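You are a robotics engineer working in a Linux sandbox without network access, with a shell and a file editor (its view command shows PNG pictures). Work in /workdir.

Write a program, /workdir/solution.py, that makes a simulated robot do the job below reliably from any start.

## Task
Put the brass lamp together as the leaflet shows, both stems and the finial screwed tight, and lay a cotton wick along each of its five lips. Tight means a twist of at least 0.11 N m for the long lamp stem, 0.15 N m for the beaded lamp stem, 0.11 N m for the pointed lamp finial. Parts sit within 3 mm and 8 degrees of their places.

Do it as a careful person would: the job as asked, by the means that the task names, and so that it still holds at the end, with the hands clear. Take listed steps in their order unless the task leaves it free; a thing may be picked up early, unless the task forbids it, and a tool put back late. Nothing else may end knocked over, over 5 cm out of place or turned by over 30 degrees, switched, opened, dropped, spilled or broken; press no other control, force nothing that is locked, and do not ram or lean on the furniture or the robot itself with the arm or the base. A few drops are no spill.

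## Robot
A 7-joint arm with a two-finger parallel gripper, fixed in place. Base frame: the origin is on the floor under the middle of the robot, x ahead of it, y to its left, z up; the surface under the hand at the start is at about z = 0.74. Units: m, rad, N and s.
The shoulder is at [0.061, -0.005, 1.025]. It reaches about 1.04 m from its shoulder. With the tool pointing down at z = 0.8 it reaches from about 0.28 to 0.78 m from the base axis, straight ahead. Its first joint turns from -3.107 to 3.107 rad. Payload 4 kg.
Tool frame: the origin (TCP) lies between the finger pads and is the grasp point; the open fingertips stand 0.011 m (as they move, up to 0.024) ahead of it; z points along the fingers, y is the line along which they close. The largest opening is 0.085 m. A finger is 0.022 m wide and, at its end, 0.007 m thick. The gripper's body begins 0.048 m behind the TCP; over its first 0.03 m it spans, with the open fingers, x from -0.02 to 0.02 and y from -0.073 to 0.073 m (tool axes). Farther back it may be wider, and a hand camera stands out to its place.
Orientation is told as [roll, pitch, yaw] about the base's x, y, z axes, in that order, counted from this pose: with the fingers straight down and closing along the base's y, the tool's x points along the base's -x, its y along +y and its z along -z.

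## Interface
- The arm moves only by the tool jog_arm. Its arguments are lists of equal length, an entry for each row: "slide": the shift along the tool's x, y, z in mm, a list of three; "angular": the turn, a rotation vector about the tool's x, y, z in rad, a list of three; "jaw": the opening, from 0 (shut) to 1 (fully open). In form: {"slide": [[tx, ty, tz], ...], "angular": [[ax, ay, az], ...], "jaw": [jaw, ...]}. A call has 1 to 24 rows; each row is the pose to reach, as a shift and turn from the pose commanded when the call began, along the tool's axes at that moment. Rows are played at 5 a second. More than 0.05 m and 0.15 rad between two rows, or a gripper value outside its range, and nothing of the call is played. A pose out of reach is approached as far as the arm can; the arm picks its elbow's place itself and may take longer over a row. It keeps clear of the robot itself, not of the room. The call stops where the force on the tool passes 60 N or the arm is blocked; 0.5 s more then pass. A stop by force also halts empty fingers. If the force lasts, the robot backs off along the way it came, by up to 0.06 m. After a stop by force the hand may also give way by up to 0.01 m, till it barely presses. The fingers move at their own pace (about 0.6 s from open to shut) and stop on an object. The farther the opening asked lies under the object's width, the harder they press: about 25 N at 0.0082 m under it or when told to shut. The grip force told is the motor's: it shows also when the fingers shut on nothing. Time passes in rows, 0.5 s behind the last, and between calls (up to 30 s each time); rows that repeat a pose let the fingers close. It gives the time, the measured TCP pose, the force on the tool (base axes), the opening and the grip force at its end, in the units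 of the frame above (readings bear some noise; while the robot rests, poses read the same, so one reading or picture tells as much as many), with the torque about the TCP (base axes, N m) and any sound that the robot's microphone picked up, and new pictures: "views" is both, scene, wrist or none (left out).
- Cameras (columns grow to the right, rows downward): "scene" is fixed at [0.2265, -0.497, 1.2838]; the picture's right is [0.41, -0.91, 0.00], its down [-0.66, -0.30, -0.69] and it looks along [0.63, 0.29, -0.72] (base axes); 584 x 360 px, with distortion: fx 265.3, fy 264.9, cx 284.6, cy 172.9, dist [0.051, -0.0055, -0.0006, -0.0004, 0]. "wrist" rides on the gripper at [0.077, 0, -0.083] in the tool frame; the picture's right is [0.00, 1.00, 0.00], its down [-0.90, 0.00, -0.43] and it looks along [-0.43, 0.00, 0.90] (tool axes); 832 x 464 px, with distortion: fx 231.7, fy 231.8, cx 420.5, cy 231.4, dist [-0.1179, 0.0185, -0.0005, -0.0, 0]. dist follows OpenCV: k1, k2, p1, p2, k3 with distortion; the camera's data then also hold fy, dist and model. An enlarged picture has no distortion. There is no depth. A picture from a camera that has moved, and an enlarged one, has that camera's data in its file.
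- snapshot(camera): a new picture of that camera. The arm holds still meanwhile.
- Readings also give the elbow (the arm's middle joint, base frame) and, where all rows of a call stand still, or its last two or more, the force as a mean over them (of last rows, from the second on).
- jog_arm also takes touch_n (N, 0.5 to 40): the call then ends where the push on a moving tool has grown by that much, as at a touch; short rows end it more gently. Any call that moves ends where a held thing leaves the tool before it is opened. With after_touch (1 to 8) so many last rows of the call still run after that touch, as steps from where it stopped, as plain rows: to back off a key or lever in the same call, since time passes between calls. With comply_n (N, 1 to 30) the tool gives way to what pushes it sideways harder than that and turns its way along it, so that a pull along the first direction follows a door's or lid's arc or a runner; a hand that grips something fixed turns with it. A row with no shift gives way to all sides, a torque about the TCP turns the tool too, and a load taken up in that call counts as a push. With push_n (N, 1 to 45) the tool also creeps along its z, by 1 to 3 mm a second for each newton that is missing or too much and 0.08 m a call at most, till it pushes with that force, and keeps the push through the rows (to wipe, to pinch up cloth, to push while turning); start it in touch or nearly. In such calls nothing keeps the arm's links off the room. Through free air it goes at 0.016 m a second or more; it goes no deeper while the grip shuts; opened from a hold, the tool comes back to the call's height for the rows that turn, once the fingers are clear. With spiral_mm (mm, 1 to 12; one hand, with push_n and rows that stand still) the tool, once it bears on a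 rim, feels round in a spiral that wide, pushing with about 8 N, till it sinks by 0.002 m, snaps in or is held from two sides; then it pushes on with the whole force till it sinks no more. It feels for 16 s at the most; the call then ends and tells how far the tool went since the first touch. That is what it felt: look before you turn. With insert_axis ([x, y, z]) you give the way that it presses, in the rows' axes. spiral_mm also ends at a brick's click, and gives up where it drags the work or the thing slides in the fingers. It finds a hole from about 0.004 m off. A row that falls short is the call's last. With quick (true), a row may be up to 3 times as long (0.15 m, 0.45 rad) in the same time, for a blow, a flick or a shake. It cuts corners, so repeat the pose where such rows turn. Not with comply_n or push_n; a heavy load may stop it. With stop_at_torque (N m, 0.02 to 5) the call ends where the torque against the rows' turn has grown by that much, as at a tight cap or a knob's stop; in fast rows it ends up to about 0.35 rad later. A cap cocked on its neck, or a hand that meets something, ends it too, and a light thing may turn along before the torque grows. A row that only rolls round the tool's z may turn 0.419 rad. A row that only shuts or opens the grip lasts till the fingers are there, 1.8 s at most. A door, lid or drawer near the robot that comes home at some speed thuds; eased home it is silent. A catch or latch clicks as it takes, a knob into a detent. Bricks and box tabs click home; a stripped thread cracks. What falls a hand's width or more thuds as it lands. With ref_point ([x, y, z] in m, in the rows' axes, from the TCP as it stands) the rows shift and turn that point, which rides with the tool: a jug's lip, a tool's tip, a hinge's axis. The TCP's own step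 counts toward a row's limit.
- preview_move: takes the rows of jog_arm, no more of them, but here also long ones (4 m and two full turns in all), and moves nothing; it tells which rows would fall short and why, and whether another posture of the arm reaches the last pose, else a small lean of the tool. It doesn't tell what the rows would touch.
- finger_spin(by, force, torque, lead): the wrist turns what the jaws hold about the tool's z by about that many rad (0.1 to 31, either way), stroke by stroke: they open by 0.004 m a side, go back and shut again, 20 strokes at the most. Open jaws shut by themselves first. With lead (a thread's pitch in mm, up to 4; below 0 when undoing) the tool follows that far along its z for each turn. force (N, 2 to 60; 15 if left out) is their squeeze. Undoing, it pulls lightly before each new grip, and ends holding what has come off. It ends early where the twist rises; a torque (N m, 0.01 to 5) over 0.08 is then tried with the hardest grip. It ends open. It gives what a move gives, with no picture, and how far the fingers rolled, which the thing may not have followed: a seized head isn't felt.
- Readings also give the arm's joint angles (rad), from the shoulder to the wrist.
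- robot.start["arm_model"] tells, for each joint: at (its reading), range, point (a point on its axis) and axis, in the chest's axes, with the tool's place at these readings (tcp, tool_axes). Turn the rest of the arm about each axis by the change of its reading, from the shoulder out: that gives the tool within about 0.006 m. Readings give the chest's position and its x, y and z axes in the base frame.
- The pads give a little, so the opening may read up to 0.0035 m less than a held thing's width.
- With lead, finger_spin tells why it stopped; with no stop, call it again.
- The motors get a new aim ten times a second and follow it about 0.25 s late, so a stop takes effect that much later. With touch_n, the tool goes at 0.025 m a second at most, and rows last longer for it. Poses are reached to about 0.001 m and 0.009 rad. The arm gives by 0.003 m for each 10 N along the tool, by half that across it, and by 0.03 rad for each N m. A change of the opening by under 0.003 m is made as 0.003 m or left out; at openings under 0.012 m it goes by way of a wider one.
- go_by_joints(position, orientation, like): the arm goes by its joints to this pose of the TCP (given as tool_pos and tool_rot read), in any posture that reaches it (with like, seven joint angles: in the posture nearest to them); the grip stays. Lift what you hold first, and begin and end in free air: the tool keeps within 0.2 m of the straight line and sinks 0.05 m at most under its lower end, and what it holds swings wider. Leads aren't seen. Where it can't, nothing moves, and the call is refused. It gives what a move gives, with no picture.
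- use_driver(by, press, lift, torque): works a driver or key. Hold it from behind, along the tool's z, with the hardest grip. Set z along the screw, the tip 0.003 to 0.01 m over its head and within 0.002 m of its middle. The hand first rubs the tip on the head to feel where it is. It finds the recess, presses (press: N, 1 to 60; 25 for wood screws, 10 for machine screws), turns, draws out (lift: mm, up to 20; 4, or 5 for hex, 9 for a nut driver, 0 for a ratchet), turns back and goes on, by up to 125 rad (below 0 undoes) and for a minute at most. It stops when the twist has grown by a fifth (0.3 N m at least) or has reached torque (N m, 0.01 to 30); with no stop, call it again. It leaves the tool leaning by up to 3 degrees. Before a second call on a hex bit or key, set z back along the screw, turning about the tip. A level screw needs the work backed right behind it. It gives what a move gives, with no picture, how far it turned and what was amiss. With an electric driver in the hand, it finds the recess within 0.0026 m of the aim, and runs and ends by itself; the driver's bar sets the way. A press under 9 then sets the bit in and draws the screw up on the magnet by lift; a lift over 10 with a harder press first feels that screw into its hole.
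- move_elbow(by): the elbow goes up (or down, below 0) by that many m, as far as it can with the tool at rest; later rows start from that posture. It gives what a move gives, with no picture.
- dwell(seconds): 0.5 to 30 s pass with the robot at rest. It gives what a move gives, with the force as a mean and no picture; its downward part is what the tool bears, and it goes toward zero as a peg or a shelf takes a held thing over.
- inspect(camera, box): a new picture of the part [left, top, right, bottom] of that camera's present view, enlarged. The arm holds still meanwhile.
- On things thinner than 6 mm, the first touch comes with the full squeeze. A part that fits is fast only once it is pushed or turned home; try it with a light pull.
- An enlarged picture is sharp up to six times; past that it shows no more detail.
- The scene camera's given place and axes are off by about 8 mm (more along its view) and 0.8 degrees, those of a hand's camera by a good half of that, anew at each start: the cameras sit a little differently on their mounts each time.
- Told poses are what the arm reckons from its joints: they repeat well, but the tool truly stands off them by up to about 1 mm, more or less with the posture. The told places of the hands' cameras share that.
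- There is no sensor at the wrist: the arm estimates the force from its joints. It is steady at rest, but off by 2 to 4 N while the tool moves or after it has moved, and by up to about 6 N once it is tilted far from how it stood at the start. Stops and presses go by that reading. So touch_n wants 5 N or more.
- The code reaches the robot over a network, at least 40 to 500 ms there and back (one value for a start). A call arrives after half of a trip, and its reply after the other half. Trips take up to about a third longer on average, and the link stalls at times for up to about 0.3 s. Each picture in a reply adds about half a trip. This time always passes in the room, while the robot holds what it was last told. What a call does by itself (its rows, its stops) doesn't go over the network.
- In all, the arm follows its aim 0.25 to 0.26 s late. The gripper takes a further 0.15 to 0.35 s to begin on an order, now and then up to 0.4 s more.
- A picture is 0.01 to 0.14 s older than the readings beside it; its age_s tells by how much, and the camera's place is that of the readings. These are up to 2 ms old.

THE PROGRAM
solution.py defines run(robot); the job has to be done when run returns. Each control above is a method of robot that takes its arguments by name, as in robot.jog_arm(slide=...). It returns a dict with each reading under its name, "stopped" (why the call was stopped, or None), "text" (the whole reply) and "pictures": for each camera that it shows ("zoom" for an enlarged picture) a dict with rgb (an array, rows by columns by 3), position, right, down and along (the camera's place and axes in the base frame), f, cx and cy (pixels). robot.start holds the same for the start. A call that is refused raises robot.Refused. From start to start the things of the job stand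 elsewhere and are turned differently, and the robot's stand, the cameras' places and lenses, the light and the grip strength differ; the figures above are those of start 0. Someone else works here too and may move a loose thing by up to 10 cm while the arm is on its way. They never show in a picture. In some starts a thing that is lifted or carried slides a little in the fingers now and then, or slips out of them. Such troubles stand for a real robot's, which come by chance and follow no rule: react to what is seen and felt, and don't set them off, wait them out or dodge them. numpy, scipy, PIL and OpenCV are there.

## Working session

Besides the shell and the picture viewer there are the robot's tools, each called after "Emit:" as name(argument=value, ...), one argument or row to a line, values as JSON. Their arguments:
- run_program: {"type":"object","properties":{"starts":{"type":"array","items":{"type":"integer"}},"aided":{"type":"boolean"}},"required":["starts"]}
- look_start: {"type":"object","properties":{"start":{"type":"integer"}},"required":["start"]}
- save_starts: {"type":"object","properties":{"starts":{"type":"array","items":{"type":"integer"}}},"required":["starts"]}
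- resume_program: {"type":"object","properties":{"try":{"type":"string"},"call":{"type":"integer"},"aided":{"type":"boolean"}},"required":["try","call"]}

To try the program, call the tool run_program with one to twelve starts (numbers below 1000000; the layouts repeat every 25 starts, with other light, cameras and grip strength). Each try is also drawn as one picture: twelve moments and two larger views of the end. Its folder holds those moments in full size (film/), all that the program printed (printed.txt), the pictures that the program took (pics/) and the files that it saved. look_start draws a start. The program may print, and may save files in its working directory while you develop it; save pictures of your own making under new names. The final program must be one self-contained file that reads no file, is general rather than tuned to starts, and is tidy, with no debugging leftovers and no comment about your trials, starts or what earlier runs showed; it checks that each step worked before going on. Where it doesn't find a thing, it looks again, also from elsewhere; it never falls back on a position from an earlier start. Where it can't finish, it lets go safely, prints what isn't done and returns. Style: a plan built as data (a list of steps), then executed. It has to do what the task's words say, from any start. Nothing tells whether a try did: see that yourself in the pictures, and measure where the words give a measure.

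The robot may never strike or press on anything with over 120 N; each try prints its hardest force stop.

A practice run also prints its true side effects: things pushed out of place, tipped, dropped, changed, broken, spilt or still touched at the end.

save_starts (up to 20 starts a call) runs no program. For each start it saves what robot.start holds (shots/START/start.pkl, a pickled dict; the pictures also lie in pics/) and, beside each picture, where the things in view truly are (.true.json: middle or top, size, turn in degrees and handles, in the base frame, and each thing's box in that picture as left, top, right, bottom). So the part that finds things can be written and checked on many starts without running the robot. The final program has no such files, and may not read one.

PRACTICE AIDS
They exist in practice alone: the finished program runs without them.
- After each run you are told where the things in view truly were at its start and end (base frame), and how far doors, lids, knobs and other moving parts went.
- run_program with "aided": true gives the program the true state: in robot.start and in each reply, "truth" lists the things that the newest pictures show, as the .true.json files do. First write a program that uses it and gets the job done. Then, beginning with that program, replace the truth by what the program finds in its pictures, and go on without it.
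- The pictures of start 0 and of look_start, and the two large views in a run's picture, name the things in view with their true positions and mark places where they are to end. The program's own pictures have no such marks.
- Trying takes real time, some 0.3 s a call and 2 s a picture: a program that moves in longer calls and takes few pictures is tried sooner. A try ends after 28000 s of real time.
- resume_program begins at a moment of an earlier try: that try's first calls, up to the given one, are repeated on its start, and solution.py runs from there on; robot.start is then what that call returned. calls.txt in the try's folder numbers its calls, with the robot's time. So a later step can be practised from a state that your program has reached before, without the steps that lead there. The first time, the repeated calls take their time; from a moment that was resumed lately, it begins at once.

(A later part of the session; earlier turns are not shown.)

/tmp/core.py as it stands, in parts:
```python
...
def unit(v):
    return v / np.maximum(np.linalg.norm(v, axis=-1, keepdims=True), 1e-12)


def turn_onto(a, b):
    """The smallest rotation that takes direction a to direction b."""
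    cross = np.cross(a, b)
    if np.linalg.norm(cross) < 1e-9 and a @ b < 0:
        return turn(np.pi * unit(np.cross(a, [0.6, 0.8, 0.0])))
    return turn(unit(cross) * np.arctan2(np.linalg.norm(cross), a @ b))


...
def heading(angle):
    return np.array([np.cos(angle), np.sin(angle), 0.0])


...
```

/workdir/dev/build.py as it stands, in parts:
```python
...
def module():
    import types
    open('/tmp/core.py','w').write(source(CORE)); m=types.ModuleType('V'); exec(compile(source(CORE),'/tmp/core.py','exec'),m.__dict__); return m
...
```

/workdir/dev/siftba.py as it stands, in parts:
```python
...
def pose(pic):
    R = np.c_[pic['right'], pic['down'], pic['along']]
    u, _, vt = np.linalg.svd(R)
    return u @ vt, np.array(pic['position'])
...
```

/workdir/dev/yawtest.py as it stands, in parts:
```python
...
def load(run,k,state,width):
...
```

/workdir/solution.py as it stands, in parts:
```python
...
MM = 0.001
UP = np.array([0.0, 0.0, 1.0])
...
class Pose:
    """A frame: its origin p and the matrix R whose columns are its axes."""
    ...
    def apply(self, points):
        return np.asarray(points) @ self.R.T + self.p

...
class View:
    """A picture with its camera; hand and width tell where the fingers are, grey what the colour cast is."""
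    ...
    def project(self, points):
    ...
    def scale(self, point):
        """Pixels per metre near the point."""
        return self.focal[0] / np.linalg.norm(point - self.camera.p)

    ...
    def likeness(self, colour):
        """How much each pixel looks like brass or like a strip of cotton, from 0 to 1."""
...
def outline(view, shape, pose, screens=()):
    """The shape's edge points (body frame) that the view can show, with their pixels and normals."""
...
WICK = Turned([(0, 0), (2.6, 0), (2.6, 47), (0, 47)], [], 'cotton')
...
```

```bash
cd /workdir; cp dev/final_v9.py solution.py; grep -hE "TROUBLE|STRAY" runs/066_start{7,21}/dbg.txt | cut -c1-150; cat > dev/sv.py <<'E'
import sys, pickle, glob, numpy as np, cv2
sys.path.insert(0, '/workdir/dev'); import build; V = build.module(); MM, UP = V.MM, V.UP
def view(d):
    R = d['cam'][1]; v = V.View(dict(position=d['cam'][0], right=R[:, 0], down=R[:, 1], along=R[:, 2], f=d['focal'][0], fy=d['focal'][1], cx=d['centre'][0], cy=d['centre'][1], rgb=d['rgb']), V.Pose(*d['hand']), d['width'], d['grey']); v.distance = d['distance']; return v
DATA = [e for f in sorted(glob.glob('/workdir/runs/066_start*/stray.pkl')) for e in pickle.load(open(f, 'rb'))]
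def draw(v, pose, im=None):
    im = v.rgb.copy() if im is None else im; p, px, n = V.outline(v, V.WICK, pose)
    for q in px: cv2.circle(im, (int(q[0] * 16), int(q[1] * 16)), 20, (255, 0, 255), -1, cv2.LINE_AA, 4)
    return im
def crop(v, pose, im, s=300):
    c = v.project(pose.apply(V.WICK.middle)); h = 0.036 * v.scale(pose.p); k = s / 2 / h
    return cv2.warpAffine(im, np.array([[-k, 0, s / 2 + k * c[0]], [0, -k, s / 2 + k * c[1]]]), (s, s), flags=cv2.INTER_AREA)
if __name__ == '__main__':
    print(len(DATA)); ims = []
    for i in range(0, len(DATA), 4)[:18]:
        d = DATA[i]['near']; v = view(d); p = V.Pose(*d['pose'])
        like = cv2.cvtColor((v.likeness('cotton') * 255).astype(np.uint8), cv2.COLOR_GRAY2RGB)
        ims.append(np.vstack([crop(v, p, v.rgb, 200), crop(v, p, draw(v, p, like), 200)]))
    cv2.imwrite('/tmp/a.png', np.vstack([np.hstack(ims[:9]), np.hstack(ims[9:18])])[:, :, ::-1])
E
python3 dev/sv.py
```

```text
[61] STRAY {'name': 'cotton wick', 'centre': [0.515, 0.101, 0.743], 'size': [0.047, 0.006, 0.005], 'yaw': 93.0, 'tilt': 117, 'foot_top_z': [0.739, 0.7
[103] STRAY {'name': 'cotton wick', 'centre': [0.692, 0.084, 0.743], 'size': [0.047, 0.006, 0.005], 'yaw': 5.0, 'tilt': 63, 'foot_top_z': [0.739, 0.74
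[144] STRAY {'name': 'cotton wick', 'centre': [0.437, 0.164, 0.743], 'size': [0.047, 0.006, 0.005], 'yaw': 7.0, 'tilt': 63, 'foot_top_z': [0.739, 0.74
[57] STRAY {'name': 'cotton wick', 'centre': [0.525, 0.016, 0.742], 'size': [0.047, 0.006, 0.005], 'yaw': 89.0, 'tilt': 0, 'foot_top_z': [0.74, 0.745]
[96] STRAY {'name': 'cotton wick', 'centre': [0.699, 0.02, 0.743], 'size': [0.047, 0.006, 0.005], 'yaw': -73.0, 'tilt': 117, 'foot_top_z': [0.739, 0.7
[133] STRAY {'name': 'cotton wick', 'centre': [0.446, 0.091, 0.742], 'size': [0.047, 0.006, 0.005], 'yaw': 129.0, 'tilt': 0, 'foot_top_z': [0.74, 0.74
[174] STRAY {'name': 'cotton wick', 'centre': [0.426, -0.063, 0.743], 'size': [0.047, 0.006, 0.005], 'yaw': -114.0, 'tilt': 117, 'foot_top_z': [0.739,
[211] TROUBLE s4 stopped in row 11: the held thing left the tool; the commanded pose is now the measured one
[228] TROUBLE s4 the fingers did not close on the wick 5
80
```

View /tmp/a.png

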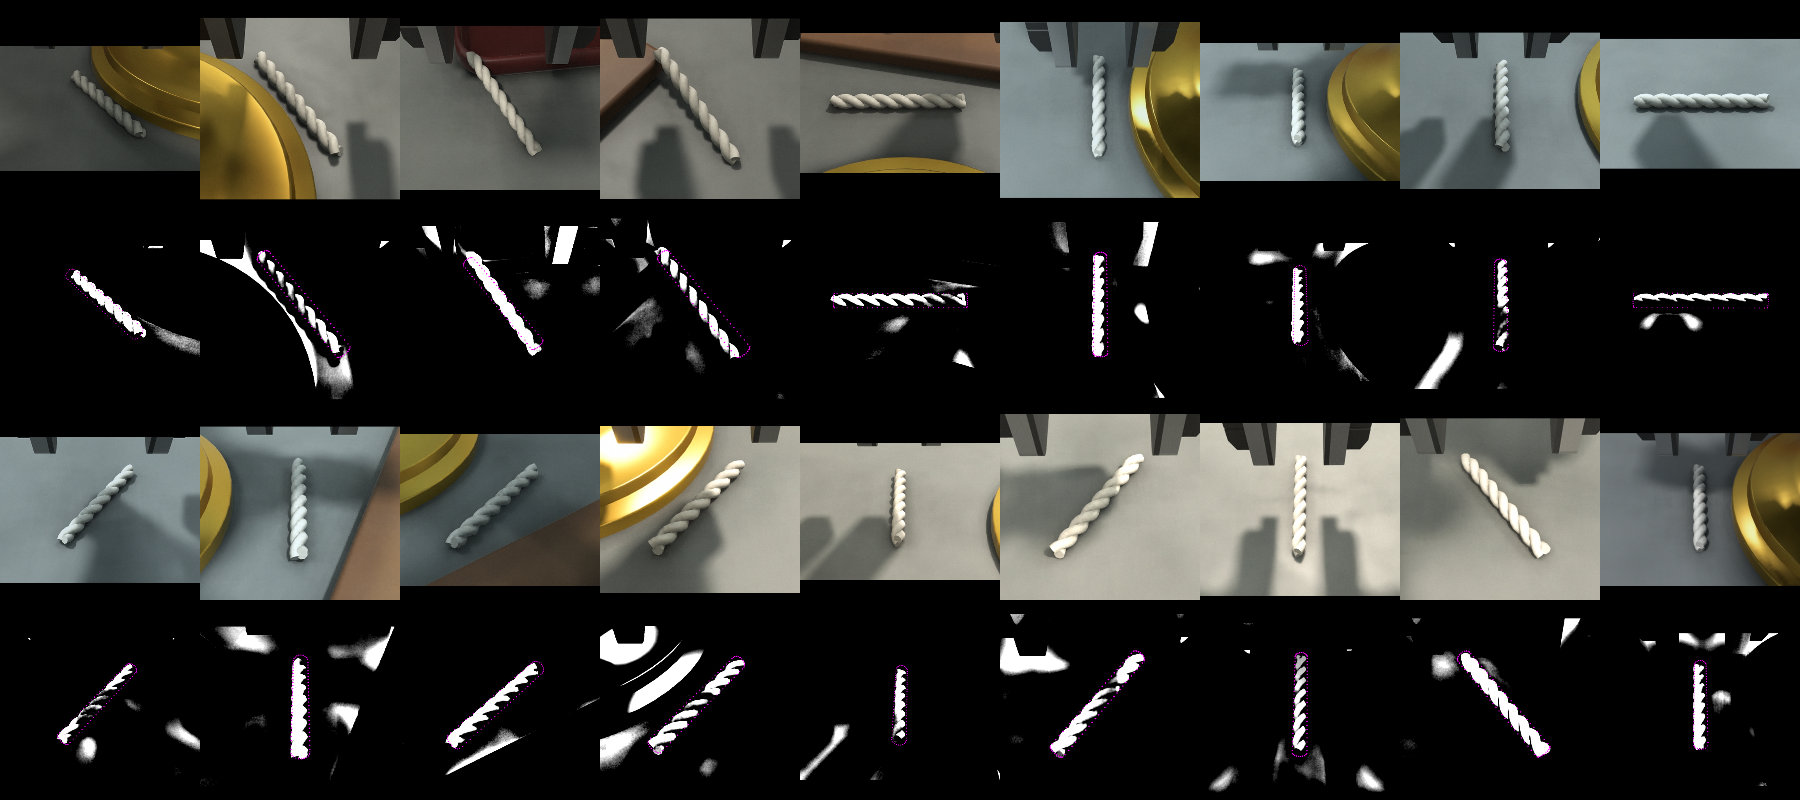

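```bash
cd /workdir; cat > /tmp/tx.py <<'E'
import sys; sys.path.insert(0,'/workdir/dev')
from sv import *
def disc(n): n = max(3, int(n) // 2 * 2 + 1); return cv2.getStructuringElement(cv2.MORPH_ELLIPSE, (n, n))
def tex(v, a=4.0, lo=0.12, w=0.15):
    r, g, b = cv2.split(v.colours); pale = np.log(np.minimum(r, b) + 25); px = MM * v.focal[0] / v.distance
    k = disc(a * px)
    rough = cv2.morphologyEx(pale, cv2.MORPH_CLOSE, k) - cv2.morphologyEx(pale, cv2.MORPH_OPEN, k)
    like = np.clip(np.minimum((rough - lo) / w, (0.33 - np.abs(r - b) / (r + 10)) / 0.12), 0, 1)
    return like
ims = []
for i in range(0, len(DATA), 4)[:18]:
    d = DATA[i]['near']; v = view(d); p = V.Pose(*d['pose'])
    L = [cv2.cvtColor((tex(v, *c) * 255).astype(np.uint8), cv2.COLOR_GRAY2RGB) for c in [(3, 0.08, 0.1), (4.5, 0.12, 0.12)]]
    ims.append(np.vstack([crop(v, p, v.rgb, 200)] + [crop(v, p, draw(v, p, l), 200) for l in L]))
cv2.imwrite('/tmp/a.png', np.vstack([np.hstack(ims[:9]), np.hstack(ims[9:18])])[:, :, ::-1])
E
python3 /tmp/tx.py
```

```text
(no output)
```

View /tmp/a.png

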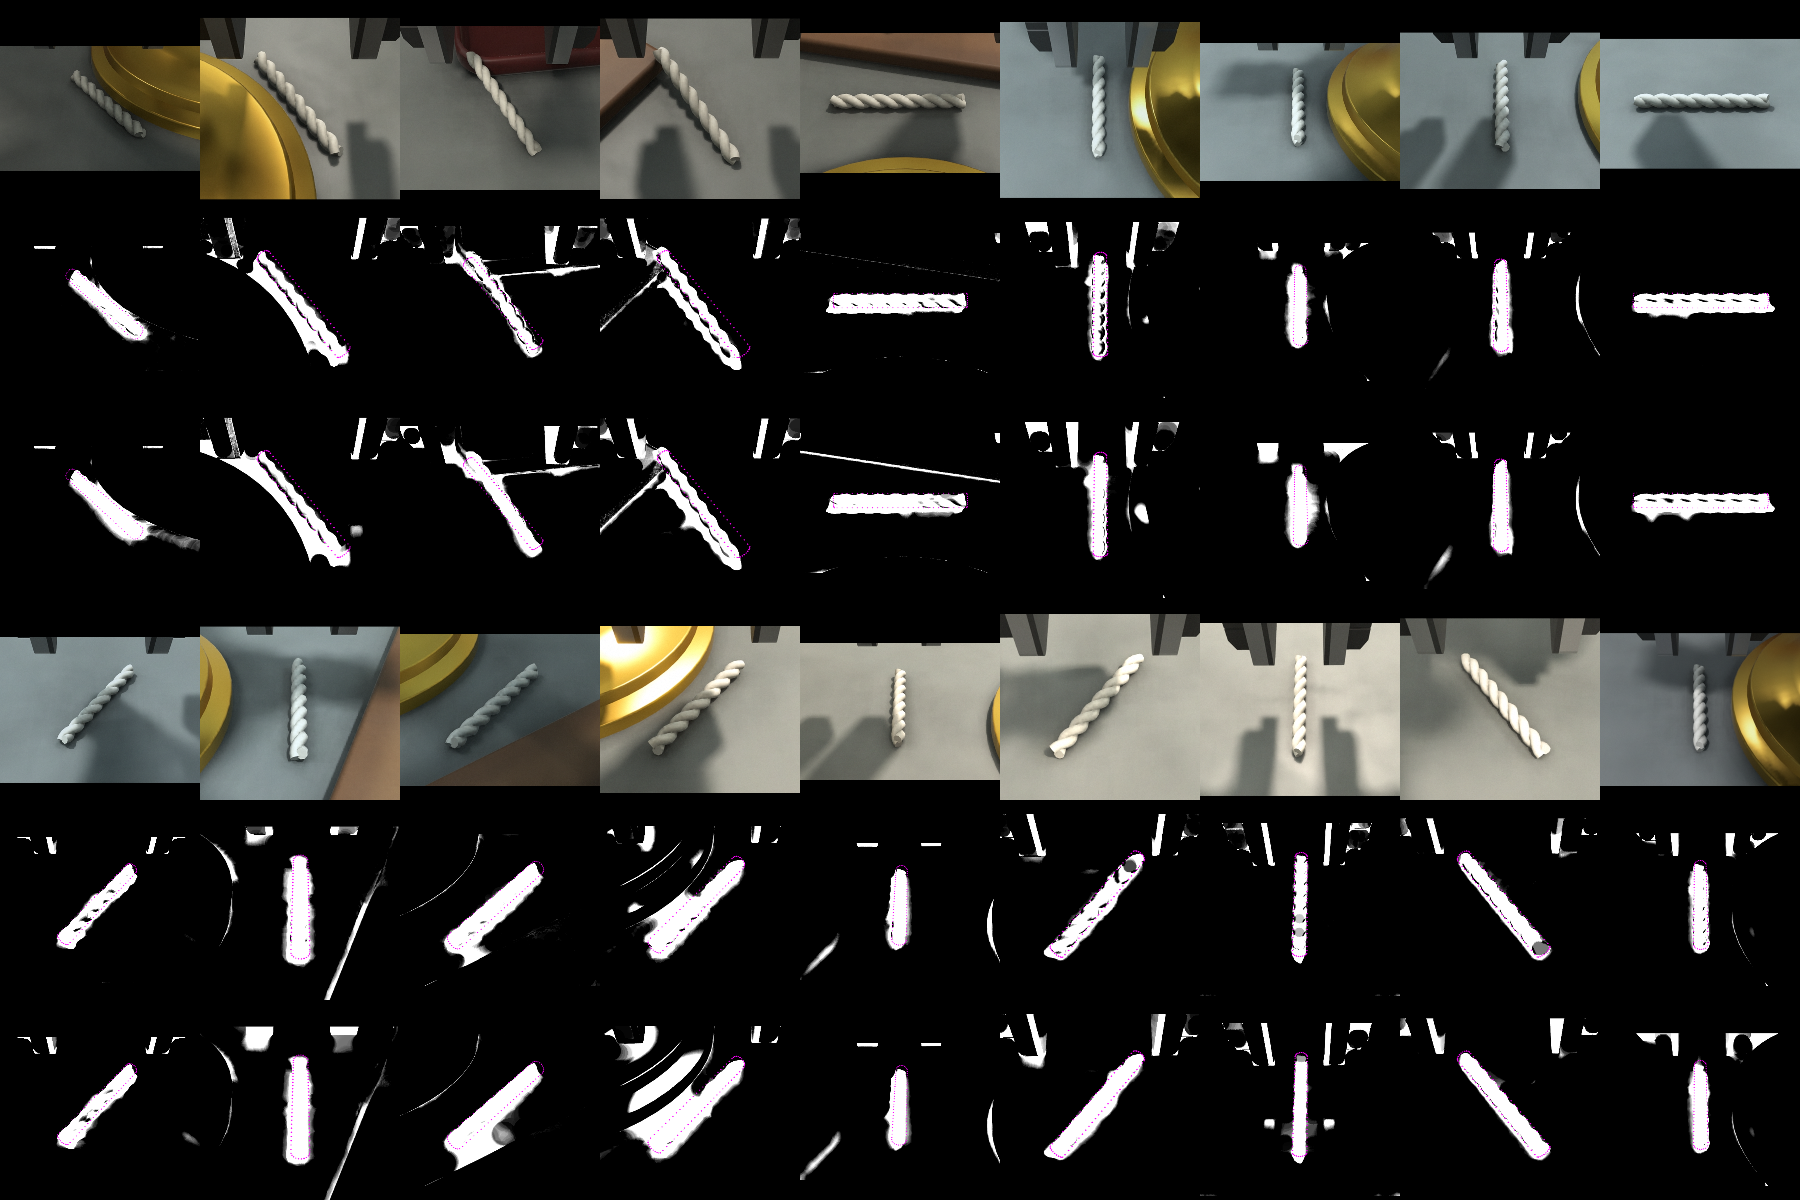

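```bash
cd /workdir; cat > /tmp/tr.py <<'E'
import sys, time; sys.path.insert(0,'/workdir/dev')
from sv import *
from scipy.ndimage import gaussian_filter1d, uniform_filter1d
def truth(d, e):
    t = min(d['truth'], key=lambda t: np.linalg.norm(np.array(t['centre']) - e['true']['centre'])) if d['truth'] else e['true']
    R = V.turn_onto(UP, V.heading(np.radians(t['yaw']))); return V.Pose(np.array([*t['centre'][:2], 0.7426]) - R @ V.WICK.middle, R)
def coh(v, pose, P, hand, phis=(-1.0, -0.5, 0, 0.5, 1.0), R=2.2e-3):
    s = np.arange(0, 47.01, 0.5) * MM; mid = pose.apply(V.WICK.middle); side = V.unit(np.cross(pose.axis, v.camera.p - mid)); front = np.cross(side, pose.axis); phi = np.array(phis)[:, None]
    pts = pose.apply(s[:, None] * UP) + R * (np.cos(phi) * front + np.sin(phi) * side)[:, None]
    sh = np.log(cv2.remap(v.colours, v.project(pts).astype(np.float32), None, cv2.INTER_LINEAR).sum(2) + 20); sh -= gaussian_filter1d(sh, 5)
    c = (sh * np.exp(2j * np.pi * s / P + 1j * hand * phi)).mean()
    return 2 * abs(c) ** 2 / (sh.var() + 1e-4), abs(c)
if __name__ == '__main__':
    VS = [(view(e[k]), truth(e[k], e)) for e in DATA for k in ('near', 'far')]
    for hand in (-4, -3, -2, -1, 0, 1, 2, 3, 4):
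        print(hand, [round(np.mean([coh(v, p, P * MM, hand)[0] for v, p in VS]), 2) for P in np.arange(5.8, 6.8, 0.1)])
E
python3 /tmp/tr.py
```

```text
-4 [np.float64(0.11), np.float64(0.13), np.float64(0.14), np.float64(0.14), np.float64(0.13), np.float64(0.1), np.float64(0.08), np.float64(0.05), np.float64(0.03), np.float64(0.02)]
-3 [np.float64(0.23), np.float64(0.29), np.float64(0.32), np.float64(0.32), np.float64(0.29), np.float64(0.24), np.float64(0.19), np.float64(0.13), np.float64(0.08), np.float64(0.05)]
-2 [np.float64(0.24), np.float64(0.29), np.float64(0.32), np.float64(0.32), np.float64(0.3), np.float64(0.25), np.float64(0.19), np.float64(0.14), np.float64(0.09), np.float64(0.05)]
-1 [np.float64(0.16), np.float64(0.19), np.float64(0.2), np.float64(0.2), np.float64(0.18), np.float64(0.15), np.float64(0.11), np.float64(0.08), np.float64(0.05), np.float64(0.03)]
0 [np.float64(0.12), np.float64(0.14), np.float64(0.15), np.float64(0.15), np.float64(0.13), np.float64(0.1), np.float64(0.08), np.float64(0.05), np.float64(0.04), np.float64(0.02)]
1 [np.float64(0.09), np.float64(0.11), np.float64(0.12), np.float64(0.11), np.float64(0.1), np.float64(0.08), np.float64(0.06), np.float64(0.04), np.float64(0.03), np.float64(0.02)]
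2 [np.float64(0.05), np.float64(0.05), np.float64(0.06), np.float64(0.05), np.float64(0.04), np.float64(0.04), np.float64(0.03), np.float64(0.02), np.float64(0.01), np.float64(0.01)]
3 [np.float64(0.04), np.float64(0.05), np.float64(0.05), np.float64(0.05), np.float64(0.04), np.float64(0.03), np.float64(0.02), np.float64(0.02), np.float64(0.01), np.float64(0.01)]
4 [np.float64(0.04), np.float64(0.04), np.float64(0.05), np.float64(0.05), np.float64(0.04), np.float64(0.03), np.float64(0.03), np.float64(0.02), np.float64(0.01), np.float64(0.01)]
```

```bash
cd /workdir; ls; ls dev; diff -q solution.py dev/final_v9.py; wc -l dev/p1_vision.py dev/p1b_parts.py dev/p2_arm.py dev/p3_job.py dev/final_v9.py; ls runs | tail -20
```

```text
dev
pics
runs
shots
solution.py
start0
base.py
build.py
cam.py
creep.py
dbg.py
dm.py
dragtest.py
droptest.py
ev.sh
fall.py
fartest.py
final_v6.py
final_v7.py
final_v8.py
final_v9.py
fitprof.py
fw.py
handview.py
inject.py
lateral.py
liptest.py
loose.py
m.pkl
m9.pkl
mislay.py
mkresume.py
mont.py
nsim.py
one.py
p1_vision.py
p1_vision_v5.py
p1b_parts.py
p2_arm.py
p2_arm_v5.py
p2_arm_v9.py
p3_job.py
p3_job_v1.py
p3_job_v10a.py
p3_job_v2.py
p3_job_v3.py
p3_job_v4.py
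p3_job_v5.py
pm.py
prof.py
repick.py
resume.py
shifttest.py
siftba.py
strayset.py
sv.py
t1.py
t2.py
t3.py
t4.py
tools.py
topple.py
twist2.py
twistset.py
wcreep.py
wdrop.py
wicktest.py
ws.py
wsim.py
yawset.py
yawtest.py
   576 dev/p1_vision.py
    20 dev/p1b_parts.py
   193 dev/p2_arm.py
   793 dev/p3_job.py
  1493 dev/final_v9.py
  3075 total
058_start66
058_start67
058_start68
058_start69
058_start70
058_start71
058_start72
058_start73
058_start88
058_start89
059_start70
060_start70
061_start70
062_start78
063_start0
065_start78
066_start18
066_start2
066_start21
066_start7
```

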